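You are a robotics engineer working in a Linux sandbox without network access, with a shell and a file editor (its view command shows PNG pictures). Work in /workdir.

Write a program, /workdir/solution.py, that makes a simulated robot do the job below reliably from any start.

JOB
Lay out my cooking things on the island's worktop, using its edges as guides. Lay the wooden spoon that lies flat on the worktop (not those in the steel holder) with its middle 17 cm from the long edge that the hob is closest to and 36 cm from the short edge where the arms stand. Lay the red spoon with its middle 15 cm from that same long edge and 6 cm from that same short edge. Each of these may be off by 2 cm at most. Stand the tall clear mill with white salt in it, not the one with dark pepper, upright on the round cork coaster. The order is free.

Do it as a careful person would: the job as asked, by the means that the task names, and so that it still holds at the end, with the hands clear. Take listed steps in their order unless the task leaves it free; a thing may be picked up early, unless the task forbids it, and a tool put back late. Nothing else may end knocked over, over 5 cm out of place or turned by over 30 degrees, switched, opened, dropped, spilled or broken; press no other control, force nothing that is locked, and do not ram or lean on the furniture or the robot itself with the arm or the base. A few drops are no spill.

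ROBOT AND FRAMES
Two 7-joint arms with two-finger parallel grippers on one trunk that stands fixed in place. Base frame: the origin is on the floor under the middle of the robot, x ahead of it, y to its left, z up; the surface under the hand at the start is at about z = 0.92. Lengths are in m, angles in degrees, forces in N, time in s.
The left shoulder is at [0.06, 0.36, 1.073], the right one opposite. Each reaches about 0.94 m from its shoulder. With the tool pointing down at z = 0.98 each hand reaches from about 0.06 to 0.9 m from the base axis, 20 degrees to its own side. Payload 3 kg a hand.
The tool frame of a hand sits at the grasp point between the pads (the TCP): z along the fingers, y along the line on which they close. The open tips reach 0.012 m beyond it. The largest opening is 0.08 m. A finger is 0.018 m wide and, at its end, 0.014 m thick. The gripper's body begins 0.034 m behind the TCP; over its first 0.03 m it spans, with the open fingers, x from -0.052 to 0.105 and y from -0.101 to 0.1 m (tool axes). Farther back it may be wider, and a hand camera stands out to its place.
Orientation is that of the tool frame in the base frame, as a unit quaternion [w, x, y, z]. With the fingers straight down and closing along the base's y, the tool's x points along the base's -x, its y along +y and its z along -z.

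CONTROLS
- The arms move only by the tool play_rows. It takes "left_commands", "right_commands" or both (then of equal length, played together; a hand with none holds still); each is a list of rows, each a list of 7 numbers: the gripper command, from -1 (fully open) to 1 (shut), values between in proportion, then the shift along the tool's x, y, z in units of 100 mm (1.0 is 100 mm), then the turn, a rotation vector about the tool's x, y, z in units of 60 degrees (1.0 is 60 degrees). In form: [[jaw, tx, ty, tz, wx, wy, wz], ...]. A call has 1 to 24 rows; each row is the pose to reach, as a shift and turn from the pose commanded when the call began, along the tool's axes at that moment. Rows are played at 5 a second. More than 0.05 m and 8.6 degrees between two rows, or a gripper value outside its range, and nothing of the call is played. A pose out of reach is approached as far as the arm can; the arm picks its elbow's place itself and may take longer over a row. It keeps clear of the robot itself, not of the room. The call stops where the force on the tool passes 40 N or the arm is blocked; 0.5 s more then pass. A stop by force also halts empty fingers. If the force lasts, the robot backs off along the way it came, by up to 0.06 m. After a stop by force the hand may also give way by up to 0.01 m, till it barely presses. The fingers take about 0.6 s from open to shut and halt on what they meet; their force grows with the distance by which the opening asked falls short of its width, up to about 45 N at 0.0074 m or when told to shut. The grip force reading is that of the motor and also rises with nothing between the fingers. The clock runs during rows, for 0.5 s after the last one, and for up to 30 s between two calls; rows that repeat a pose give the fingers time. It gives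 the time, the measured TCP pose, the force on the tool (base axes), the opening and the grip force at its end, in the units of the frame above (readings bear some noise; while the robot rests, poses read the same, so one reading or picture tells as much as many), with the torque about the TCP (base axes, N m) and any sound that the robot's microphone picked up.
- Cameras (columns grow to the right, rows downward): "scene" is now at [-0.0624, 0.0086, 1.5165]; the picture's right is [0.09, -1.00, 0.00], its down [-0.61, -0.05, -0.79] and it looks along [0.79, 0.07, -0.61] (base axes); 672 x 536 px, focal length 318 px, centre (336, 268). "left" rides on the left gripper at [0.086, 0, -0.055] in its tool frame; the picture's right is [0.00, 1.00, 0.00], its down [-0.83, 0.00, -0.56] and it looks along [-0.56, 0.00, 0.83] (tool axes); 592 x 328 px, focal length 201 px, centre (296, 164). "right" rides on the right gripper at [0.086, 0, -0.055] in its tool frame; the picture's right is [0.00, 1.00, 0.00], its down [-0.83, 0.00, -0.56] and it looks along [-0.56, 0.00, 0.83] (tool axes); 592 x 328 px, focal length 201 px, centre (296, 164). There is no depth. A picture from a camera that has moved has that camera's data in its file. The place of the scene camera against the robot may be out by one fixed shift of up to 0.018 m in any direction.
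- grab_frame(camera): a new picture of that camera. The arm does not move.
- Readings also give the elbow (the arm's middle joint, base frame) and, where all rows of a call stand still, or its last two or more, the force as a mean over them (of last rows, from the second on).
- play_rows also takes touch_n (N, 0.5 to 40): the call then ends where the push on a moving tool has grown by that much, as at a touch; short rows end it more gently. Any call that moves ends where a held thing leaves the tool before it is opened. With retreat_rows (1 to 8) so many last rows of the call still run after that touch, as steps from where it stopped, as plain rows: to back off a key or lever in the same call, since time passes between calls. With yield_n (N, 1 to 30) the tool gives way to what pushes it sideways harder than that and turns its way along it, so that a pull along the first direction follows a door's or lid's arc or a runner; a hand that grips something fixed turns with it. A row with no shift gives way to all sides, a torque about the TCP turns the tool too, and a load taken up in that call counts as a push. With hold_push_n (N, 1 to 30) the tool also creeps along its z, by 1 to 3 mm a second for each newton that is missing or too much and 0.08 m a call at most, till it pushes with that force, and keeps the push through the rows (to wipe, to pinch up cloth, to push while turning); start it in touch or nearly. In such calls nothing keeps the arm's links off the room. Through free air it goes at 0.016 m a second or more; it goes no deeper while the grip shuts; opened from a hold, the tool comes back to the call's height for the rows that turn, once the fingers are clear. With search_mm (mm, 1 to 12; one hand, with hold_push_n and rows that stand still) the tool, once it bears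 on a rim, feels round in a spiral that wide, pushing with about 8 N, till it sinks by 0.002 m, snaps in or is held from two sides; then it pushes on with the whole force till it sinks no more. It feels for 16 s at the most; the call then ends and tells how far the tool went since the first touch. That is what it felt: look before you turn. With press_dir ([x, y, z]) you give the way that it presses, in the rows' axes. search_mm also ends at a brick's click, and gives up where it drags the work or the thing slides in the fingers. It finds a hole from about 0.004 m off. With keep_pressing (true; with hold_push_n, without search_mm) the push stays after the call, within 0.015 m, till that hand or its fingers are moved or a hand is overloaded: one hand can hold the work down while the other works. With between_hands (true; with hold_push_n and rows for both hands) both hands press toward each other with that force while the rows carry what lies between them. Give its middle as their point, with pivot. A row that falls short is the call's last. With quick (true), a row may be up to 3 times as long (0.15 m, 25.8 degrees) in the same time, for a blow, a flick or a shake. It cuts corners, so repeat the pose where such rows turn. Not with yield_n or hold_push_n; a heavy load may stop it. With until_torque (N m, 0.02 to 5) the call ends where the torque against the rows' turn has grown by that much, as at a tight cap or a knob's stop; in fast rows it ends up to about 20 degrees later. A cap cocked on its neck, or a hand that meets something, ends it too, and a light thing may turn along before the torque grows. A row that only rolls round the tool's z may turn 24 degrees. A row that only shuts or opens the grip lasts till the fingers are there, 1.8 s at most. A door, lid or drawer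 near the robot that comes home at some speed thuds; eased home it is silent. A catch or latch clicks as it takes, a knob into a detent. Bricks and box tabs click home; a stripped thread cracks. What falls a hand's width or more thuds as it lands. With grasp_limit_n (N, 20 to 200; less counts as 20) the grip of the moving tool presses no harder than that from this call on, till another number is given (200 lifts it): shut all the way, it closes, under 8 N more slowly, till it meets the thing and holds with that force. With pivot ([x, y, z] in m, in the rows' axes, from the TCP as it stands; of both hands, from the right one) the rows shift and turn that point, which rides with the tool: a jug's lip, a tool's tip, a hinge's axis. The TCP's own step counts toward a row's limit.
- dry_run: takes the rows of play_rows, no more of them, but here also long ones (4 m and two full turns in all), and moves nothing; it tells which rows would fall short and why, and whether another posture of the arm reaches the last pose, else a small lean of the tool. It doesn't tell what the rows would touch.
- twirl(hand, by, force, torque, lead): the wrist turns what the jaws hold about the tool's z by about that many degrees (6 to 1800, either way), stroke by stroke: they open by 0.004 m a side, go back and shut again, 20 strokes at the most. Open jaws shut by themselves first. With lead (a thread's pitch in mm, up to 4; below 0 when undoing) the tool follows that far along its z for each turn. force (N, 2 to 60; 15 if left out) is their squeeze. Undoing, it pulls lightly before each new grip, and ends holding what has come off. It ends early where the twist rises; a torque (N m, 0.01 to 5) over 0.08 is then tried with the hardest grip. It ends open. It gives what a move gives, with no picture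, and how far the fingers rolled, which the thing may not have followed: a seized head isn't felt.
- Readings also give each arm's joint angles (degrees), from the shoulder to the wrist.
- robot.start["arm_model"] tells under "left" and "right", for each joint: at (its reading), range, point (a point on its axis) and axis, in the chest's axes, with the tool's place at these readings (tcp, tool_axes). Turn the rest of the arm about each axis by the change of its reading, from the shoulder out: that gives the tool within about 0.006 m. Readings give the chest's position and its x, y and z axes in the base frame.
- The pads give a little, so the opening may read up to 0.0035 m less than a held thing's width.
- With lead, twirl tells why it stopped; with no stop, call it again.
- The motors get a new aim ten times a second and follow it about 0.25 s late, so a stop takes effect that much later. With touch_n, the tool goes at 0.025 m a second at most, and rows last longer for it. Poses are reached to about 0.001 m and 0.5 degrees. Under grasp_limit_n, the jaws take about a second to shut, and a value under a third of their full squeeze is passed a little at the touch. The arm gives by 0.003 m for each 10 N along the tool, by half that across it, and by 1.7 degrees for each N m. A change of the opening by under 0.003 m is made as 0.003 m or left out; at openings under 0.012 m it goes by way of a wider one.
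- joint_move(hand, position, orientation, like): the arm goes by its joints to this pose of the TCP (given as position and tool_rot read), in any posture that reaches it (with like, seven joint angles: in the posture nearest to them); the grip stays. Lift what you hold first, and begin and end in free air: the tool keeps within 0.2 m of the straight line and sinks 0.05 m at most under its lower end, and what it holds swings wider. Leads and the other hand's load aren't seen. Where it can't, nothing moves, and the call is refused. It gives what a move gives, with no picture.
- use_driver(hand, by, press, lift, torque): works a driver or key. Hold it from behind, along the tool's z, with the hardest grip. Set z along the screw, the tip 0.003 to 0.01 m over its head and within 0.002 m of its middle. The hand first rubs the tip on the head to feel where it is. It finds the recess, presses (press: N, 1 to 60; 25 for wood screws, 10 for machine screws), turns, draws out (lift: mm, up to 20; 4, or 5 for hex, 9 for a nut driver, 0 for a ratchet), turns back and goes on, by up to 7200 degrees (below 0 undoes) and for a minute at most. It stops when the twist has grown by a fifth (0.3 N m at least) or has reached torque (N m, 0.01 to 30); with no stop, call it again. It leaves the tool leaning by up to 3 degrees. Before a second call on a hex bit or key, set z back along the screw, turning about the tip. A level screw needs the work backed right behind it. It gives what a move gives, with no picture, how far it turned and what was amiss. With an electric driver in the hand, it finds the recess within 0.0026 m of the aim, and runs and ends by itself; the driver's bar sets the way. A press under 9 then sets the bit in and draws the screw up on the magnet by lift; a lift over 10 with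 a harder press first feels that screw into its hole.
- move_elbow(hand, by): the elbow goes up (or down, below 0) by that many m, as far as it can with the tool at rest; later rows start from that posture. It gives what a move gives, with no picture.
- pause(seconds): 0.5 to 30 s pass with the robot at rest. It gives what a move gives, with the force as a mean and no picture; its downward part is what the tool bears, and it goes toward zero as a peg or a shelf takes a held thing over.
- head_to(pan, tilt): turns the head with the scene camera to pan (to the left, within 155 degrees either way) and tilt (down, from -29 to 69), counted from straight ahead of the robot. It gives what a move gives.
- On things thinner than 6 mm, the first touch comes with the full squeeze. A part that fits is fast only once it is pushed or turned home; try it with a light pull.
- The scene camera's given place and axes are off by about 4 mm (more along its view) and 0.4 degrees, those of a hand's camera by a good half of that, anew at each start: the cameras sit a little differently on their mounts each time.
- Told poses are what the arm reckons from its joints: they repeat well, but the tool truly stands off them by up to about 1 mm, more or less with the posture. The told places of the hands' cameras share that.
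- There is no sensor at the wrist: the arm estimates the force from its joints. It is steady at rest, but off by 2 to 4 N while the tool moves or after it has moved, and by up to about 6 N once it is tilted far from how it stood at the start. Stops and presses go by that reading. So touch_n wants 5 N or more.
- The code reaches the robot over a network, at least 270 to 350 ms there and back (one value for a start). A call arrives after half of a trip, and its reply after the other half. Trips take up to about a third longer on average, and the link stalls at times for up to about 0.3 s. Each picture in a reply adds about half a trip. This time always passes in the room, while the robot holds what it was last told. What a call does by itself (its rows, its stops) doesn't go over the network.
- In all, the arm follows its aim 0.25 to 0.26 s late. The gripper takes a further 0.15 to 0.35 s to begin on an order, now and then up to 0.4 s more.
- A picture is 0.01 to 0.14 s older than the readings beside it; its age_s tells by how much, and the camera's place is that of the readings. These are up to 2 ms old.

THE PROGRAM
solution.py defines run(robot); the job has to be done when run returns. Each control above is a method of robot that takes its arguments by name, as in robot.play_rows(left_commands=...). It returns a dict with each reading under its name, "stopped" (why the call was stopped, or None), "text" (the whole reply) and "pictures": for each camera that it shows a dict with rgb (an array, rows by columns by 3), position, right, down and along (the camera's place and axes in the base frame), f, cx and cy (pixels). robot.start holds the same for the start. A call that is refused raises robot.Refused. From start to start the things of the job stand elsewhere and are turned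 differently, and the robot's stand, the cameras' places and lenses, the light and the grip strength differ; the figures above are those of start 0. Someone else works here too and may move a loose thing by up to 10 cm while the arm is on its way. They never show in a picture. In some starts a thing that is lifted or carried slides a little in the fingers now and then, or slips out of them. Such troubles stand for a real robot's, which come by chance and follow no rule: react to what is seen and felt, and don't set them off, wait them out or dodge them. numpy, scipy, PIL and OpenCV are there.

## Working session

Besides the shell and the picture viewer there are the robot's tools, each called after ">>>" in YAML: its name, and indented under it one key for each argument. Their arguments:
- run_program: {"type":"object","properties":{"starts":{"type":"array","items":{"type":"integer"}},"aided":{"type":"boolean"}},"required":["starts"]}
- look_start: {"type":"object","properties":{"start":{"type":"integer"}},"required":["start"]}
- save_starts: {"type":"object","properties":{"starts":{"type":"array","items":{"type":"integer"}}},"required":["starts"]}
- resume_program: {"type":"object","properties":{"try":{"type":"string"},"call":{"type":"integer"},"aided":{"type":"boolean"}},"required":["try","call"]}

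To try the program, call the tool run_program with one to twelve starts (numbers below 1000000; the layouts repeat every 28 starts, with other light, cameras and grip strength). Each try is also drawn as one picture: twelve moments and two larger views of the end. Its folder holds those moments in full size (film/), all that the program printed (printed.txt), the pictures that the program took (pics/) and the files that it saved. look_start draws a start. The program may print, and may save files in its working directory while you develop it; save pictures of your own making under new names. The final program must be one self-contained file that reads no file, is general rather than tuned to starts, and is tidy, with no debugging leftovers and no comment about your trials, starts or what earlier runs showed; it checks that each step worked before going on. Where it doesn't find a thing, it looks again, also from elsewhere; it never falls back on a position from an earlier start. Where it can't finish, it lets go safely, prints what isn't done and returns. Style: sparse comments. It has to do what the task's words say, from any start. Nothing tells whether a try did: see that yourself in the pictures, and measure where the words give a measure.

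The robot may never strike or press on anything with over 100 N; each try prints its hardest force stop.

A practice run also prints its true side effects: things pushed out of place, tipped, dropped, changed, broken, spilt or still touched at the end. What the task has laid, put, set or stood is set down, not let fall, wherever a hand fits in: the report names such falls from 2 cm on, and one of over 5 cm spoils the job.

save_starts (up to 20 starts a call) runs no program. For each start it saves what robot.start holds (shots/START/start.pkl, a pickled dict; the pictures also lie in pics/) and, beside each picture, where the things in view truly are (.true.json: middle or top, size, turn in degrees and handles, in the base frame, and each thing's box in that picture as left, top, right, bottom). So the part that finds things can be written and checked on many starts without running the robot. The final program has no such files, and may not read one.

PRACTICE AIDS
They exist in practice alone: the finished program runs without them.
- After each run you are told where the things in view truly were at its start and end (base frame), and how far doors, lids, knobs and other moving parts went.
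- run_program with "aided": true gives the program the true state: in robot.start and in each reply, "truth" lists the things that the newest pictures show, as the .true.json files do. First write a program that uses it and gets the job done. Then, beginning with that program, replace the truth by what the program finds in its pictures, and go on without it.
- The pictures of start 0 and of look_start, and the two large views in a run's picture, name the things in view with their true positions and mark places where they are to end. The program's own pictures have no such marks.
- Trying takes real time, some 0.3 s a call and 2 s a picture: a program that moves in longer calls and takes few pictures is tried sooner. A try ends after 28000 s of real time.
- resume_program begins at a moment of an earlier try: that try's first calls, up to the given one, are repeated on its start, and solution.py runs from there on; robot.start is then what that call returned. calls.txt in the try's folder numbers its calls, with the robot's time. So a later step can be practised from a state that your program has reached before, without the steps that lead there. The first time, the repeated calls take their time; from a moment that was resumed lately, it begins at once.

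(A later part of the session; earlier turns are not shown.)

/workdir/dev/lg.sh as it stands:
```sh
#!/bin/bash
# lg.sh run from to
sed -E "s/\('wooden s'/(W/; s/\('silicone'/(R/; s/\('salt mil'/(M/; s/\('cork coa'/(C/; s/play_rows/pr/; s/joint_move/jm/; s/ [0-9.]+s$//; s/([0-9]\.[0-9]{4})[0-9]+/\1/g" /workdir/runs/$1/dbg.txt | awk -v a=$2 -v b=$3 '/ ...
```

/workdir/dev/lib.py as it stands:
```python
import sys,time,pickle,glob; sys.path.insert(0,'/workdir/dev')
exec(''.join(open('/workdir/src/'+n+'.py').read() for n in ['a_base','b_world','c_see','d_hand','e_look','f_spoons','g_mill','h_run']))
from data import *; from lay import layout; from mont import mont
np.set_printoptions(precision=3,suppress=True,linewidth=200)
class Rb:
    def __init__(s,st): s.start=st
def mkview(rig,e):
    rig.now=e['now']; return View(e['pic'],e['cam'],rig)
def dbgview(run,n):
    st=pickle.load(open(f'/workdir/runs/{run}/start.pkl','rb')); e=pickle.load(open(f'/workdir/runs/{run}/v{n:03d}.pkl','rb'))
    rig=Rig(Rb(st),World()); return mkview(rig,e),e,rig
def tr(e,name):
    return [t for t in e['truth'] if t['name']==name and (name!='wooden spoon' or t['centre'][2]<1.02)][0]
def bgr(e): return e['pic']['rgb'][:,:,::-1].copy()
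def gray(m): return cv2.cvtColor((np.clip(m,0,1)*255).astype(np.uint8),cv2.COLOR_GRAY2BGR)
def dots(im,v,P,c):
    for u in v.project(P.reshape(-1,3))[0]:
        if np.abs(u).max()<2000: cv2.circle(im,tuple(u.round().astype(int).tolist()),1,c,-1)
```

>>> run_program:
  starts: [1009,1010,1011,1013,1015,1016,1017,1019,1020,1025,1027,1031]
  aided: true

```text
start 1009: the program ran to its end; ended at 192 s after 106 calls; force stops 0; side effects: none; picture: runs/013_start1009/film.png
truly, at the start (base frame, m): wooden spoon middle [0.338, -0.069, 0.927], turned 90.0 degrees; island far end top [0.5, 0.03, 0.92], turned 90.0 degrees; silicone spoon middle [0.446, 0.08, 0.927], turned 90.0 degrees; salt mill middle [0.968, -0.342, 1.085], turned 62.0 degrees; cork coaster middle [0.5, -0.243, 0.923], turned -150.0 degrees; wooden spoon middle [0.675, -0.258, 1.117], turned -153.0 degrees; wooden spoon middle [0.695, -0.216, 1.104], turned 129.0 degrees; wooden spoon middle [0.692, -0.235, 1.08], turned 131.0 degrees; silicone spatula middle [0.719, -0.213, 1.077], turned 121.0 degrees; utensil holder middle [0.715, -0.245, 1.02], turned 90.0 degrees
truly, at the end (base frame, m): wooden spoon middle [0.658, 0.234, 0.927], turned 90.0 degrees; island far end top [0.5, 0.03, 0.92], turned 90.0 degrees; silicone spoon middle [0.354, 0.252, 0.927], turned 90.0 degrees; salt mill middle [0.499, -0.238, 1.091], turned 110.0 degrees; cork coaster middle [0.5, -0.243, 0.923], turned -150.0 degrees; salt mill top middle [0.499, -0.238, 1.283], turned to -0.2 degrees (shut 0.0, open 360.0)
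truly, parts that move: salt mill top turns from 0 (shut) to 360 (open) degrees: -0 at the start, -0.2 to -0 on the way, -0.2 at the end; pepper mill top turns from 0 (shut) to 360 (open) degrees: 0 at the start, 0 to 0 on the way, 0 at the end
Done.

start 1010: the program ran to its end; ended at 217 s after 130 calls; force stops 0; side effects: none; picture: runs/013_start1010/film.png
truly, at the start (base frame, m): wooden spoon middle [0.527, 0.105, 0.927], turned 90.0 degrees; island far end top [0.5, 0.03, 0.92], turned 90.0 degrees; silicone spoon middle [0.688, 0.042, 0.927], turned 90.0 degrees; salt mill middle [0.823, -0.432, 1.085], turned 22.0 degrees; cork coaster middle [0.348, -0.087, 0.923], turned -79.0 degrees; wooden spoon middle [0.695, -0.216, 1.104], turned 129.0 degrees; wooden spoon middle [0.675, -0.258, 1.117], turned -153.0 degrees; wooden spoon middle [0.692, -0.235, 1.08], turned 131.0 degrees; silicone spatula middle [0.719, -0.213, 1.077], turned 121.0 degrees; utensil holder middle [0.715, -0.245, 1.02], turned 90.0 degrees; salt mill top middle [0.823, -0.432, 1.277], turned to 0.0 degrees (shut 0.0, open 360.0)
truly, at the end (base frame, m): wooden spoon middle [0.658, 0.23, 0.927], turned 90.0 degrees; island far end top [0.5, 0.03, 0.92], turned 90.0 degrees; silicone spoon middle [0.355, 0.249, 0.927], turned 90.0 degrees; salt mill middle [0.347, -0.084, 1.091], turned 106.0 degrees; cork coaster middle [0.348, -0.087, 0.923], turned -79.0 degrees; salt mill top middle [0.347, -0.084, 1.283], turned to 0.7 degrees (shut 0.0, open 360.0)
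truly, parts that move: salt mill top turns from 0 (shut) to 360 (open) degrees: 0 at the start, 0 to 0.7 on the way, 0.7 at the end; right front burner knob turns from 0 (shut) to 160 (open) degrees: 0 at the start, 0 to 0 on the way, 0 at the end
Done.

start 1011: the program ran to its end; ended at 186 s after 105 calls; force stops 0; side effects: none; picture: runs/013_start1011/film.png
truly, at the start (base frame, m): wooden spoon middle [0.606, 0.154, 0.927], turned 90.0 degrees; island far end top [0.5, -0.02, 0.92], turned 90.0 degrees; silicone spoon middle [0.537, 0.095, 0.927], turned 90.0 degrees; salt mill middle [0.902, -0.419, 1.085], turned -25.0 degrees; cork coaster middle [0.486, -0.273, 0.923], turned 170.0 degrees; wooden spoon middle [0.675, -0.308, 1.117], turned -153.0 degrees; wooden spoon middle [0.695, -0.266, 1.104], turned 129.0 degrees; wooden spoon middle [0.692, -0.285, 1.08], turned 131.0 degrees; silicone spatula middle [0.719, -0.263, 1.077], turned 121.0 degrees; utensil holder middle [0.715, -0.295, 1.02], turned 90.0 degrees; salt mill top middle [0.902, -0.419, 1.277], turned to -0.0 degrees (shut 0.0, open 360.0)
truly, at the end (base frame, m): wooden spoon middle [0.657, 0.181, 0.927], turned 90.0 degrees; island far end top [0.5, -0.02, 0.92], turned 90.0 degrees; silicone spoon middle [0.357, 0.203, 0.927], turned 90.0 degrees; salt mill middle [0.486, -0.27, 1.091], turned 24.0 degrees; cork coaster middle [0.486, -0.273, 0.923], turned 170.0 degrees; salt mill top middle [0.486, -0.27, 1.283], turned to 0.0 degrees (shut 0.0, open 360.0)
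truly, parts that move: salt mill top turns from 0 (shut) to 360 (open) degrees: -0 at the start, -0 to -0 on the way, 0 at the end; pepper mill top turns from 0 (shut) to 360 (open) degrees: 0 at the start, 0 to 0 on the way, 0 at the end
Done.

start 1013: the program ran to its end; ended at 204 s after 113 calls; force stops 0; side effects: none; picture: runs/013_start1013/film.png
truly, at the start (base frame, m): wooden spoon middle [0.405, 0.06, 0.927], turned 90.0 degrees; island far end top [0.5, 0.03, 0.92], turned 90.0 degrees; silicone spoon middle [0.599, 0.02, 0.927], turned 90.0 degrees; salt mill middle [0.865, -0.225, 1.085], turned 39.0 degrees; cork coaster middle [0.525, -0.228, 0.923], turned 143.0 degrees; wooden spoon middle [0.695, -0.216, 1.104], turned 129.0 degrees; wooden spoon middle [0.675, -0.258, 1.117], turned -153.0 degrees; wooden spoon middle [0.692, -0.235, 1.08], turned 131.0 degrees; silicone spatula middle [0.719, -0.213, 1.077], turned 121.0 degrees; utensil holder middle [0.715, -0.245, 1.02], turned 90.0 degrees
truly, at the end (base frame, m): wooden spoon middle [0.657, 0.232, 0.927], turned 90.0 degrees; island far end top [0.5, 0.03, 0.92], turned 90.0 degrees; silicone spoon middle [0.358, 0.251, 0.927], turned 90.0 degrees; salt mill middle [0.525, -0.226, 1.091], turned 30.0 degrees; cork coaster middle [0.525, -0.228, 0.923], turned 143.0 degrees; salt mill top middle [0.525, -0.226, 1.283], turned to -0.7 degrees (shut 0.0, open 360.0)
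truly, parts that move: salt mill top turns from 0 (shut) to 360 (open) degrees: -0 at the start, -0.7 to -0 on the way, -0.7 at the end; right front burner knob turns from 0 (shut) to 160 (open) degrees: 0 at the start, 0 to 0 on the way, 0 at the end; pepper mill top turns from 0 (shut) to 360 (open) degrees: 0 at the start, 0 to 0 on the way, 0 at the end
Done.

start 1015: the program ran to its end; ended at 241 s after 136 calls; force stops 0; side effects: none; picture: runs/013_start1015/film.png
truly, at the start (base frame, m): wooden spoon middle [0.511, 0.034, 0.927], turned 90.0 degrees; island far end top [0.5, 0.13, 0.92], turned 90.0 degrees; silicone spoon middle [0.647, 0.132, 0.927], turned 90.0 degrees; salt mill middle [0.998, -0.313, 1.085], turned -111.0 degrees; cork coaster middle [0.375, -0.195, 0.923], turned -124.0 degrees; wooden spoon middle [0.675, -0.158, 1.117], turned -153.0 degrees; wooden spoon middle [0.695, -0.116, 1.104], turned 129.0 degrees; wooden spoon middle [0.692, -0.135, 1.08], turned 131.0 degrees; silicone spatula middle [0.719, -0.113, 1.077], turned 121.0 degrees; utensil holder middle [0.715, -0.145, 1.02], turned 90.0 degrees
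truly, at the end (base frame, m): wooden spoon middle [0.655, 0.332, 0.927], turned 90.0 degrees; island far end top [0.5, 0.13, 0.92], turned 90.0 degrees; silicone spoon middle [0.354, 0.353, 0.927], turned 90.0 degrees; salt mill middle [0.373, -0.193, 1.091], turned 3.0 degrees; cork coaster middle [0.375, -0.195, 0.923], turned -124.0 degrees
truly, parts that move: right front burner knob turns from 0 (shut) to 160 (open) degrees: 0 at the start, 0 to 0 on the way, 0 at the end; salt mill top turns from 0 (shut) to 360 (open) degrees: -0 at the start, -0 to 0.4 on the way, 0.4 at the end; pepper mill top turns from 0 (shut) to 360 (open) degrees: 0 at the start, 0 to 0 on the way, 0 at the end
Done.

start 1016: the program ran to its end; ended at 193 s after 113 calls; force stops 0; side effects: none; picture: runs/013_start1016/film.png
truly, at the start (base frame, m): wooden spoon middle [0.59, -0.011, 0.927], turned 90.0 degrees; island far end top [0.55, 0.03, 0.92], turned 90.0 degrees; silicone spoon middle [0.369, -0.044, 0.927], turned 90.0 degrees; salt mill middle [0.935, -0.29, 1.085], turned -129.0 degrees; cork coaster middle [0.498, -0.278, 0.923], turned 105.0 degrees; wooden spoon middle [0.725, -0.258, 1.117], turned -153.0 degrees; wooden spoon middle [0.745, -0.216, 1.104], turned 129.0 degrees; wooden spoon middle [0.742, -0.235, 1.08], turned 131.0 degrees; silicone spatula middle [0.769, -0.213, 1.077], turned 121.0 degrees; utensil holder middle [0.765, -0.245, 1.02], turned 90.0 degrees; salt mill top middle [0.935, -0.29, 1.277], turned to -0.0 degrees (shut 0.0, open 360.0)
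truly, at the end (base frame, m): wooden spoon middle [0.705, 0.232, 0.927], turned 90.0 degrees; island far end top [0.55, 0.03, 0.92], turned 90.0 degrees; silicone spoon middle [0.403, 0.253, 0.927], turned 90.0 degrees; salt mill middle [0.498, -0.274, 1.091], turned -94.0 degrees; cork coaster middle [0.498, -0.278, 0.923], turned 105.0 degrees; salt mill top middle [0.498, -0.274, 1.283], turned to -0.5 degrees (shut 0.0, open 360.0)
truly, parts that move: salt mill top turns from 0 (shut) to 360 (open) degrees: -0 at the start, -0.5 to -0 on the way, -0.5 at the end; right front burner knob turns from 0 (shut) to 160 (open) degrees: 0 at the start, 0 to 0 on the way, 0 at the end; pepper mill top turns from 0 (shut) to 360 (open) degrees: 0 at the start, 0 to 0 on the way, 0 at the end
Done.

start 1017: the program ran to its end; ended at 206 s after 123 calls; force stops 0; side effects: none; picture: runs/013_start1017/film.png
truly, at the start (base frame, m): wooden spoon middle [0.683, 0.21, 0.927], turned 90.0 degrees; island far end top [0.55, 0.08, 0.92], turned 90.0 degrees; silicone spoon middle [0.535, 0.053, 0.927], turned 90.0 degrees; salt mill middle [0.916, -0.232, 1.085], turned -158.0 degrees; cork coaster middle [0.549, -0.243, 0.923], turned 32.0 degrees; wooden spoon middle [0.725, -0.208, 1.117], turned -153.0 degrees; wooden spoon middle [0.745, -0.166, 1.104], turned 129.0 degrees; wooden spoon middle [0.742, -0.185, 1.08], turned 131.0 degrees; silicone spatula middle [0.769, -0.163, 1.077], turned 121.0 degrees; utensil holder middle [0.765, -0.195, 1.02], turned 90.0 degrees
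truly, at the end (base frame, m): wooden spoon middle [0.708, 0.284, 0.927], turned 90.0 degrees; island far end top [0.55, 0.08, 0.92], turned 90.0 degrees; silicone spoon middle [0.406, 0.304, 0.927], turned 90.0 degrees; salt mill middle [0.547, -0.241, 1.091], turned -119.0 degrees; cork coaster middle [0.549, -0.243, 0.923], turned 32.0 degrees
truly, parts that move: salt mill top turns from 0 (shut) to 360 (open) degrees: -0 at the start, -0 to 0.1 on the way, 0.1 at the end; right front burner knob turns from 0 (shut) to 160 (open) degrees: 0 at the start, 0 to 0 on the way, 0 at the end; pepper mill top turns from 0 (shut) to 360 (open) degrees: 0 at the start, 0 to 0 on the way, 0 at the end
Done.

start 1019: the program ran to its end; ended at 239 s after 140 calls; force stops 0; side effects: none; picture: runs/013_start1019/film.png
truly, at the start (base frame, m): wooden spoon middle [0.404, 0.088, 0.927], turned 90.0 degrees; island far end top [0.5, 0.03, 0.92], turned 90.0 degrees; silicone spoon middle [0.643, 0.076, 0.927], turned 90.0 degrees; salt mill middle [0.972, -0.242, 1.085], turned -160.0 degrees; cork coaster middle [0.505, -0.224, 0.923], turned -150.0 degrees; wooden spoon middle [0.675, -0.258, 1.117], turned -153.0 degrees; wooden spoon middle [0.695, -0.216, 1.104], turned 129.0 degrees; wooden spoon middle [0.692, -0.235, 1.08], turned 131.0 degrees; silicone spatula middle [0.719, -0.213, 1.077], turned 121.0 degrees; utensil holder middle [0.715, -0.245, 1.02], turned 90.0 degrees; salt mill top middle [0.972, -0.242, 1.277], turned to -0.0 degrees (shut 0.0, open 360.0); right front burner cap middle [0.892, 0.167, 0.949], turned -180.0 degrees
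truly, at the end (base frame, m): wooden spoon middle [0.66, 0.23, 0.927], turned 89.0 degrees; island far end top [0.5, 0.03, 0.92], turned 90.0 degrees; silicone spoon middle [0.357, 0.253, 0.927], turned 90.0 degrees; salt mill middle [0.507, -0.221, 1.091], turned -127.0 degrees; cork coaster middle [0.505, -0.224, 0.923], turned -150.0 degrees; salt mill top middle [0.507, -0.22, 1.283], turned to 0.0 degrees (shut 0.0, open 360.0)
truly, parts that move: salt mill top turns from 0 (shut) to 360 (open) degrees: -0 at the start, -0 to -0 on the way, 0 at the end; pepper mill top turns from 0 (shut) to 360 (open) degrees: 0 at the start, 0 to 0 on the way, 0 at the end
Done.

start 1020: the program ran to its end; ended at 240 s after 137 calls; force stops 0; side effects: none; picture: runs/013_start1020/film.png
truly, at the start (base frame, m): wooden spoon middle [0.43, 0.13, 0.927], turned 90.0 degrees; island far end top [0.55, 0.03, 0.92], turned 90.0 degrees; silicone spoon middle [0.679, 0.049, 0.927], turned 90.0 degrees; salt mill middle [0.927, -0.216, 1.085], turned -75.0 degrees; cork coaster middle [0.48, -0.285, 0.923], turned -50.0 degrees; wooden spoon middle [0.745, -0.216, 1.104], turned 129.0 degrees; wooden spoon middle [0.725, -0.258, 1.117], turned -153.0 degrees; wooden spoon middle [0.742, -0.235, 1.08], turned 131.0 degrees; silicone spatula middle [0.769, -0.213, 1.077], turned 121.0 degrees; utensil holder middle [0.765, -0.245, 1.02], turned 90.0 degrees
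truly, at the end (base frame, m): wooden spoon middle [0.707, 0.23, 0.927], turned 90.0 degrees; island far end top [0.55, 0.03, 0.92], turned 90.0 degrees; silicone spoon middle [0.407, 0.247, 0.927], turned 90.0 degrees; salt mill middle [0.48, -0.282, 1.091], turned -20.0 degrees; cork coaster middle [0.48, -0.285, 0.923], turned -50.0 degrees; salt mill top middle [0.48, -0.282, 1.283], turned to -0.0 degrees (shut 0.0, open 360.0)
truly, parts that move: salt mill top turns from 0 (shut) to 360 (open) degrees: -0 at the start, -0 to -0 on the way, -0 at the end; pepper mill top turns from 0 (shut) to 360 (open) degrees: 0 at the start, 0 to 0 on the way, 0 at the end
Done.

start 1025: the program ran to its end; ended at 199 s after 112 calls; force stops 0; side effects: none; picture: runs/013_start1025/film.png
truly, at the start (base frame, m): wooden spoon middle [0.627, -0.033, 0.927], turned 90.0 degrees; island far end top [0.6, 0.03, 0.92], turned 90.0 degrees; silicone spoon middle [0.72, 0.034, 0.927], turned 90.0 degrees; salt mill middle [0.908, -0.35, 1.085], turned -94.0 degrees; cork coaster middle [0.517, -0.089, 0.923], turned -118.0 degrees; wooden spoon middle [0.775, -0.258, 1.117], turned -153.0 degrees; wooden spoon middle [0.795, -0.216, 1.104], turned 129.0 degrees; wooden spoon middle [0.792, -0.235, 1.08], turned 131.0 degrees; silicone spatula middle [0.819, -0.213, 1.077], turned 121.0 degrees; utensil holder middle [0.815, -0.245, 1.02], turned 90.0 degrees
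truly, at the end (base frame, m): wooden spoon middle [0.755, 0.235, 0.927], turned 90.0 degrees; island far end top [0.6, 0.03, 0.92], turned 90.0 degrees; silicone spoon middle [0.455, 0.252, 0.927], turned 90.0 degrees; salt mill middle [0.515, -0.085, 1.091], turned -57.0 degrees; cork coaster middle [0.517, -0.089, 0.923], turned -118.0 degrees; salt mill top middle [0.515, -0.085, 1.283], turned to -0.1 degrees (shut 0.0, open 360.0)
truly, parts that move: salt mill top turns from 0 (shut) to 360 (open) degrees: -0 at the start, -0.1 to -0 on the way, -0.1 at the end; right front burner knob turns from 0 (shut) to 160 (open) degrees: 0 at the start, 0 to 0 on the way, 0 at the end; pepper mill top turns from 0 (shut) to 360 (open) degrees: 0 at the start, 0 to 0 on the way, 0 at the end
Done.

start 1027: the program ran to its end; ended at 235 s after 135 calls; force stops 0; side effects: none; picture: runs/013_start1027/film.png
truly, at the start (base frame, m): wooden spoon middle [0.334, 0.28, 0.927], turned 90.0 degrees; island far end top [0.5, 0.08, 0.92], turned 90.0 degrees; silicone spoon middle [0.326, -0.056, 0.927], turned 90.0 degrees; salt mill middle [0.9, -0.171, 1.085], turned -68.0 degrees; cork coaster middle [0.432, -0.249, 0.923], turned -1.0 degrees; wooden spoon middle [0.695, -0.166, 1.104], turned 129.0 degrees; wooden spoon middle [0.675, -0.208, 1.117], turned -153.0 degrees; wooden spoon middle [0.692, -0.185, 1.08], turned 131.0 degrees; silicone spatula middle [0.719, -0.163, 1.077], turned 121.0 degrees; utensil holder middle [0.715, -0.195, 1.02], turned 90.0 degrees
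truly, at the end (base frame, m): wooden spoon middle [0.656, 0.282, 0.927], turned 90.0 degrees; island far end top [0.5, 0.08, 0.92], turned 90.0 degrees; silicone spoon middle [0.356, 0.303, 0.927], turned 90.0 degrees; salt mill middle [0.43, -0.244, 1.091], turned -27.0 degrees; cork coaster middle [0.432, -0.249, 0.923], turned -1.0 degrees; salt mill top middle [0.43, -0.244, 1.283], turned to 0.0 degrees (shut 0.0, open 360.0)
truly, parts that move: salt mill top turns from 0 (shut) to 360 (open) degrees: -0 at the start, -0 to -0 on the way, 0 at the end; right front burner knob turns from 0 (shut) to 160 (open) degrees: 0 at the start, 0 to 0 on the way, 0 at the end; pepper mill top turns from 0 (shut) to 360 (open) degrees: 0 at the start, 0 to 0 on the way, 0 at the end
Done.

start 1031: the program ran to its end; ended at 268 s after 155 calls; force stops 0; side effects: none; picture: runs/013_start1031/film.png
truly, at the start (base frame, m): wooden spoon middle [0.535, -0.06, 0.927], turned 90.0 degrees; island far end top [0.5, 0.03, 0.92], turned 90.0 degrees; silicone spoon middle [0.469, -0.032, 0.927], turned 90.0 degrees; salt mill middle [0.999, -0.373, 1.085], turned 162.0 degrees; cork coaster middle [0.374, -0.043, 0.923], turned -20.0 degrees; wooden spoon middle [0.695, -0.216, 1.104], turned 129.0 degrees; wooden spoon middle [0.675, -0.258, 1.117], turned -153.0 degrees; wooden spoon middle [0.692, -0.235, 1.08], turned 131.0 degrees; silicone spatula middle [0.719, -0.213, 1.077], turned 121.0 degrees; utensil holder middle [0.715, -0.245, 1.02], turned 90.0 degrees
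truly, at the end (base frame, m): wooden spoon middle [0.658, 0.231, 0.927], turned 90.0 degrees; island far end top [0.5, 0.03, 0.92], turned 90.0 degrees; silicone spoon middle [0.355, 0.251, 0.927], turned 90.0 degrees; salt mill middle [0.369, -0.041, 1.091], turned -99.0 degrees; cork coaster middle [0.374, -0.043, 0.923], turned -20.0 degrees; salt mill top middle [0.369, -0.04, 1.283], turned to -0.1 degrees (shut 0.0, open 360.0)
truly, parts that move: right front burner knob turns from 0 (shut) to 160 (open) degrees: 0 at the start, 0 to 0 on the way, 0 at the end; salt mill top turns from 0 (shut) to 360 (open) degrees: -0 at the start, -0.1 to 0.4 on the way, -0.1 at the end; pepper mill top turns from 0 (shut) to 360 (open) degrees: 0 at the start, 0 to 0 on the way, 0 at the end
Done.
```

```bash
cd /workdir; export OMP_NUM_THREADS=1 OPENBLAS_NUM_THREADS=1; python3 dev/events.py '013*'; for r in 1010 1015 1031; do echo == $r; dev/lg.sh 013_start$r 50 200 220 | grep -E "pic right|see_hold|stopped|pr right" | sed -E "s/\[\(W.*\(M/(M/; s/, \(C.*//; s/ q \[[^]]*\]//; s/\['View.*'View'\]//; s/stopped in row.*/STOP/" | awk '/pic right/{p=$0;next} /see_hold/{print "     " p " " $0; next} {print}' | cut -c1-150 | tail -n +4 | head -34; done
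```

```text
009 near 95 stops 1 moved [] holds [0.2138, 0.0] slides [] []
010 near 108 stops 2 moved [] holds [0.2147, 0.0] [0.2347, -0.0] [0.2383, -0.058] slides [] []
011 near 99 stops 1 moved [] holds [0.2153, 0.0] slides [] []
013 near 98 stops 1 moved [] holds [0.2951, 0.0] slides [] []
015 near 84 stops 2 moved [] holds [0.2045, 0.0] [0.227, 0.0] [0.2368, -0.0] slides [] []
016 near 102 stops 1 moved [] holds [0.3154, -0.0] [0.309, -0.0] slides [] []
017 near 85 stops 1 moved [] holds [0.2878, 0.0] [0.2991, 0.0] [0.2929, 0.0] slides [] []
019 near 101 stops 2 moved [] holds [0.2302, 0.0] [0.2466, 0.052] [0.2541, 0.0] slides [] []
020 near 92 stops 1 moved [] holds [0.2946, 0.0] [0.301, -0.0] slides [] []
025 near 100 stops 1 moved [] holds [0.301, 0.0] [0.2947, 0.0] slides [] []
027 near 95 stops 1 moved [] holds [0.2889, 0.0] [0.2978, -0.0] [0.2884, -0.0] slides [] []
031 near 90 stops 3 moved [] holds [0.1894, 0.0] [0.2096, 0.0] [0.2279, -0.0] [0.2457, -0.0] [0.2672, -0.0] [0.2814, -0.0] slides [] []
== 1010
65 pr right t 122.0 [0.8247, -0.4327, 1.1353] w 0.0527 F [1.0, -0.9, 1.5] 
66 pr right t 123.8 [0.8174, -0.4324, 1.1532] w 0.0527 F [-1.7, 0.2, -2.2] 
     69 pic right (M, [0.816, -0.432, 1.103], 1)   see_hold [] -> [[0.8221, -0.432, 0.9355], ] [0.2147, 0.0]
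70 pr right t 129.3 [0.7695, -0.4378, 1.1549] w 0.0527 F [1.4, -0.2, -1.7] 
     73 pic right (M, [0.769, -0.437, 1.105], 1)   see_hold [] -> [[0.7724, -0.4368, 0.9388], ] [0.2147, 0.0]
74 pr right t 136.6 [0.6755, -0.3897, 1.1544] w 0.0527 F [-0.2, -0.1, -2.5] 
     77 pic right (M, [0.675, -0.39, 1.105], 1)   see_hold [] -> [[0.679, -0.3913, 0.9394], ] [0.2147, 0.0]
78 pr right t 144.0 [0.5822, -0.3422, 1.1543] w 0.0527 F [-1.7, -0.8, -1.5] 
     81 pic right (M, [0.582, -0.343, 1.105], 0)   see_hold [] -> [[0.586, -0.3459, 0.9391], ] [0.2147, 0.0]
82 pr right t 149.5 [0.5487, -0.3086, 1.1565] w 0.0524 F [0.8, 0.2, 4.2] STOP
     85 pic right (M, [0.549, -0.311, 1.085], 1)   see_hold [] -> [[0.5511, -0.3125, 0.9219], ] [0.2347, -0.0]
86 pr right t 153.8 [0.5488, -0.3085, 1.1727] w 0.0524 F [-1.6, -0.4, -1.2] 
     89 pic right (M, [0.549, -0.311, 1.101], 1)   see_hold [] -> [[0.5494, -0.315, 0.9354], ] [0.2347, -0.0]
90 pr right t 158.1 [0.5477, -0.3088, 1.1752] w 0.0524 F [2.1, -1.1, -2.1] 
     93 pic right (M, [0.547, -0.311, 1.104], 1)   see_hold [] -> [[0.5479, -0.3129, 0.9371], ] [0.2347, -0.0]
94 pr right t 166.4 [0.4503, -0.2264, 1.174] w 0.0524 F [2.3, -0.2, -1.6] 
     97 pic right (M, [0.451, -0.229, 1.103], 1)   see_hold [] -> [[0.4553, -0.2353, 0.9361], ] [0.2383, -0.058]
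98 pr right t 170.1 [0.4509, -0.2269, 1.1789] w 0.0524 F [-1.0, 0.9, -0.5] 
     101 pic right (M, [0.45, -0.225, 1.108], 3)   see_hold [] -> [[0.4499, -0.2229, 0.9412], ] [0.2383, -0.058]
102 pr right t 174.0 [0.4513, -0.2248, 1.1784] w 0.0524 F [0.8, 0.8, 0.1] 
     105 pic right (M, [0.451, -0.223, 1.107], 3)   see_hold [] -> [[0.4513, -0.2214, 0.9393], ] [0.2383, -0.058]
106 pr right t 179.9 [0.4065, -0.1709, 1.178] w 0.0524 F [0.3, 0.6, -3.1] 
     109 pic right (M, [0.405, -0.169, 1.107], 3)   see_hold [] -> [[0.4052, -0.1665, 0.9403], ] [0.2383, -0.058]
110 pr right t 183.3 [0.3972, -0.1665, 1.1786] w 0.0524 F [1.8, 0.2, -1.7] 
     113 pic right (M, [0.396, -0.165, 1.108], 3)   see_hold [] -> [[0.3957, -0.1606, 0.9398], ] [0.2383, -0.058]
114 pr right t 190.2 [0.3514, -0.0928, 1.1785] w 0.0524 F [0.2, 1.6, -0.7] 
     117 pic right (M, [0.351, -0.091, 1.107], 3)   see_hold [] -> [[0.3484, -0.0857, 0.9405], ] [0.2383, -0.058]
118 pr right t 195.9 [0.3519, -0.0924, 1.1631] w 0.0524 F [0.2, 0.6, 0.4] STOP
119 pr right t 198.0 [0.352, -0.0925, 1.1631] w 0.0799 F [0.2, 0.6, 2.9] 
120 pr right t 201.3 [0.4236, -0.201, 1.1624] w 0.0799 F [0.6, 0.8, 2.2] 
== 1015
67 pr right t 135.0 [0.9942, -0.3128, 1.1246] w 0.0522 F [1.2, -0.2, 3.8] 
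68 pr right t 137.0 [0.9861, -0.3137, 1.1438] w 0.0522 F [0.1, 0.3, -1.8] 
     71 pic right (M, [0.989, -0.312, 1.104], 1)   see_hold [] -> [[0.9904, -0.3134, 0.9383], ] [0.2045, 0.0]
72 pr right t 142.3 [0.9777, -0.3224, 1.1443] w 0.0522 F [0.3, 0.8, -0.2] 
     75 pic right (M, [0.98, -0.321, 1.105], 1)   see_hold [] -> [[0.9805, -0.3245, 0.9386], ] [0.2045, 0.0]
76 pr right t 146.4 [0.9627, -0.324, 1.1461] w 0.0522 F [-0.1, 0.0, 4.8] STOP
     79 pic right (M, [0.966, -0.321, 1.086], 2)   see_hold [] -> [[0.9678, -0.3214, 0.9191], ] [0.227, 0.0]
80 pr right t 150.5 [0.9622, -0.3226, 1.1659] w 0.0522 F [-0.1, 0.2, -1.1] 
     83 pic right (M, [0.966, -0.321, 1.105], 2)   see_hold [] -> [[0.965, -0.3205, 0.9389], ] [0.227, 0.0]
84 pr right t 155.3 [0.9621, -0.3231, 1.167] w 0.0522 F [-0.4, 1.6, -1.5] 
     87 pic right (M, [0.966, -0.321, 1.107], 2)   see_hold [] -> [[0.9672, -0.3215, 0.9446], ] [0.227, 0.0]
88 pr right t 162.3 [0.8643, -0.3155, 1.1671] w 0.0522 F [-1.3, 0.6, -0.5] 
     91 pic right (M, [0.868, -0.313, 1.106], 2)   see_hold [] -> [[0.8676, -0.3114, 0.9395], ] [0.227, 0.0]
92 pr right t 170.0 [0.7672, -0.3095, 1.1661] w 0.0522 F [-0.4, -0.2, -1.9] 
     95 pic right (M, [0.769, -0.306, 1.106], 1)   see_hold [] -> [[0.7706, -0.3052, 0.9404], ] [0.227, 0.0]
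96 pr right t 177.8 [0.6698, -0.3038, 1.1671] w 0.0522 F [-0.7, 0.8, -3.8] 
     99 pic right (M, [0.67, -0.3, 1.106], 2)   see_hold [] -> [[0.6711, -0.3003, 0.9398], ] [0.227, 0.0]
100 pr right t 185.5 [0.5652, -0.2648, 1.1679] w 0.0518 F [-0.3, -0.3, -3.8] 
     103 pic right (M, [0.563, -0.261, 1.1], 1)   see_hold [] -> [[0.5655, -0.2659, 0.9311], ] [0.2368, -0.0]
104 pr right t 189.1 [0.5651, -0.2645, 1.1772] w 0.0518 F [-1.5, -0.3, -3.4] 
     107 pic right (M, [0.563, -0.261, 1.109], 1)   see_hold [] -> [[0.5641, -0.2637, 0.9398], ] [0.2368, -0.0]
108 pr right t 194.1 [0.5376, -0.2567, 1.1765] w 0.0518 F [-1.1, -0.6, -3.1] 
     111 pic right (M, [0.535, -0.254, 1.108], 1)   see_hold [] -> [[0.5368, -0.2563, 0.9398], ] [0.2368, -0.0]
112 pr right t 198.6 [0.5048, -0.2426, 1.177] w 0.0518 F [-1.2, 0.7, -3.2] 
     115 pic right (M, [0.502, -0.239, 1.109], 1)   see_hold [] -> [[0.5029, -0.2398, 0.9403], ] [0.2368, -0.0]
116 pr right t 203.9 [0.4664, -0.2097, 1.1763] w 0.0518 F [0.1, -0.4, -3.5] 
     119 pic right (M, [0.463, -0.207, 1.108], 1)   see_hold [] -> [[0.4638, -0.2076, 0.9395], ] [0.2368, -0.0]
120 pr right t 211.1 [0.378, -0.197, 1.1771] w 0.0518 F [-0.5, -0.3, -2.3] 
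     123 pic right (M, [0.375, -0.194, 1.109], 1)   see_hold [] -> [[0.376, -0.1947, 0.9403], ] [0.2368, -0.0]
124 pr right t 217.4 [0.3778, -0.1975, 1.1595] w 0.0518 F [-0.9, 0.3, -2.5] STOP
125 pr right t 219.5 [0.3778, -0.1975, 1.1595] w 0.08 F [-0.9, 0.4, 1.1] 
126 pr right t 222.8 [0.4741, -0.2832, 1.1591] w 0.08 F [-1.3, -0.7, -0.1] 
== 1031
68 pr right t 129.9 [1.0001, -0.3724, 1.1096] w 0.052 F [4.4, 1.6, 0.7] 
69 pr right t 132.0 [0.9925, -0.3726, 1.1293] w 0.052 F [5.6, 1.0, -4.7] 
     72 pic right (M, [0.992, -0.373, 1.104], 0)   see_hold [] -> [[0.9938, -0.3732, 0.9405], ] [0.1894, 0.0]
73 pr right t 138.3 [0.9642, -0.4295, 1.1293] w 0.052 F [3.8, 0.8, -1.8] 
     76 pic right (M, [0.964, -0.43, 1.105], 0)   see_hold [] -> [[0.9633, -0.4301, 0.941], ] [0.1894, 0.0]
77 pr right t 146.4 [0.8363, -0.4317, 1.1292] w 0.052 F [4.6, -2.0, -3.3] 
     80 pic right (M, [0.836, -0.433, 1.105], 0)   see_hold [] -> [[0.8369, -0.4343, 0.9398], ] [0.1894, 0.0]
81 pr right t 154.5 [0.7082, -0.4335, 1.1302] w 0.052 F [4.1, -1.2, -0.9] 
     84 pic right (M, [0.708, -0.434, 1.106], 0)   see_hold [] -> [[0.7086, -0.437, 0.9399], ] [0.1894, 0.0]
85 pr right t 160.4 [0.6456, -0.4342, 1.1304] w 0.0524 F [3.6, -1.6, 2.1] STOP
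     88 pic right (M, [0.646, -0.435, 1.085], 1)   see_hold [] -> [[0.6448, -0.4378, 0.9208], ] [0.2096, 0.0]
89 pr right t 164.6 [0.6463, -0.4348, 1.1489] w 0.0522 F [5.1, -1.6, -4.1] 
     92 pic right (M, [0.646, -0.436, 1.086], 1)   see_hold [] -> [[0.6484, -0.4429, 0.9211], ] [0.2279, -0.0]
93 pr right t 169.1 [0.646, -0.4343, 1.1676] w 0.052 F [3.3, -2.1, -2.9] 
     96 pic right (M, [0.646, -0.435, 1.088], 0)   see_hold [] -> [[0.6459, -0.44, 0.922], ] [0.2457, -0.0]
97 pr right t 173.3 [0.6466, -0.4343, 1.1859] w 0.052 F [3.0, -1.8, -3.4] 
     100 pic right (M, [0.646, -0.435, 1.106], 0)   see_hold [] -> [[0.6462, -0.44, 0.9398], ] [0.2457, -0.0]
101 pr right t 179.2 [0.6759, -0.4601, 1.187] w 0.0524 F [4.5, -1.3, 5.2] STOP
     104 pic right (M, [0.674, -0.459, 1.085], 1)   see_hold [] -> [[0.6754, -0.4645, 0.9199], ] [0.2672, -0.0]
105 pr right t 184.5 [0.6762, -0.4601, 1.2052] w 0.0522 F [4.1, -2.6, -4.3] 
     108 pic right (M, [0.675, -0.459, 1.089], 1)   see_hold [] -> [[0.6752, -0.4642, 0.9239], ] [0.2814, -0.0]
109 pr right t 188.5 [0.6763, -0.46, 1.2213] w 0.052 F [3.9, -3.4, -3.4] 
     112 pic right (M, [0.675, -0.457, 1.106], 1)   see_hold [] -> [[0.6746, -0.4626, 0.9397], ] [0.2814, -0.0]
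113 pr right t 195.1 [0.7084, -0.5325, 1.2222] w 0.052 F [4.4, -1.7, -3.4] 
     116 pic right (M, [0.708, -0.531, 1.106], 1)   see_hold [] -> [[0.7091, -0.5334, 0.9399], ] [0.2814, -0.0]
117 pr right t 202.3 [0.614, -0.4918, 1.2213] w 0.052 F [2.6, -3.2, -5.0] 
     120 pic right (M, [0.613, -0.491, 1.105], 1)   see_hold [] -> [[0.6135, -0.5011, 0.9384], ] [0.2814, -0.0]
121 pr right t 209.5 [0.5595, -0.4025, 1.2214] w 0.052 F [3.2, -4.8, -4.2] 
     124 pic right (M, [0.558, -0.401, 1.105], 1)   see_hold [] -> [[0.5605, -0.4099, 0.9388], ] [0.2814, -0.0]
125 pr right t 216.6 [0.5065, -0.314, 1.2213] w 0.052 F [2.7, -3.9, -4.2] 
     128 pic right (M, [0.505, -0.313, 1.105], 0)   see_hold [] -> [[0.5075, -0.3214, 0.9394], ] [0.2814, -0.0]
129 pr right t 224.3 [0.4519, -0.2248, 1.2205] w 0.052 F [2.9, -4.8, -5.1] 
     132 pic right (M, [0.451, -0.223, 1.105], 0)   see_hold [] -> [[0.4544, -0.23, 0.9384], ] [0.2814, -0.0]
133 pr right t 231.5 [0.399, -0.1359, 1.222] w 0.052 F [1.5, -2.8, -6.1] 
```

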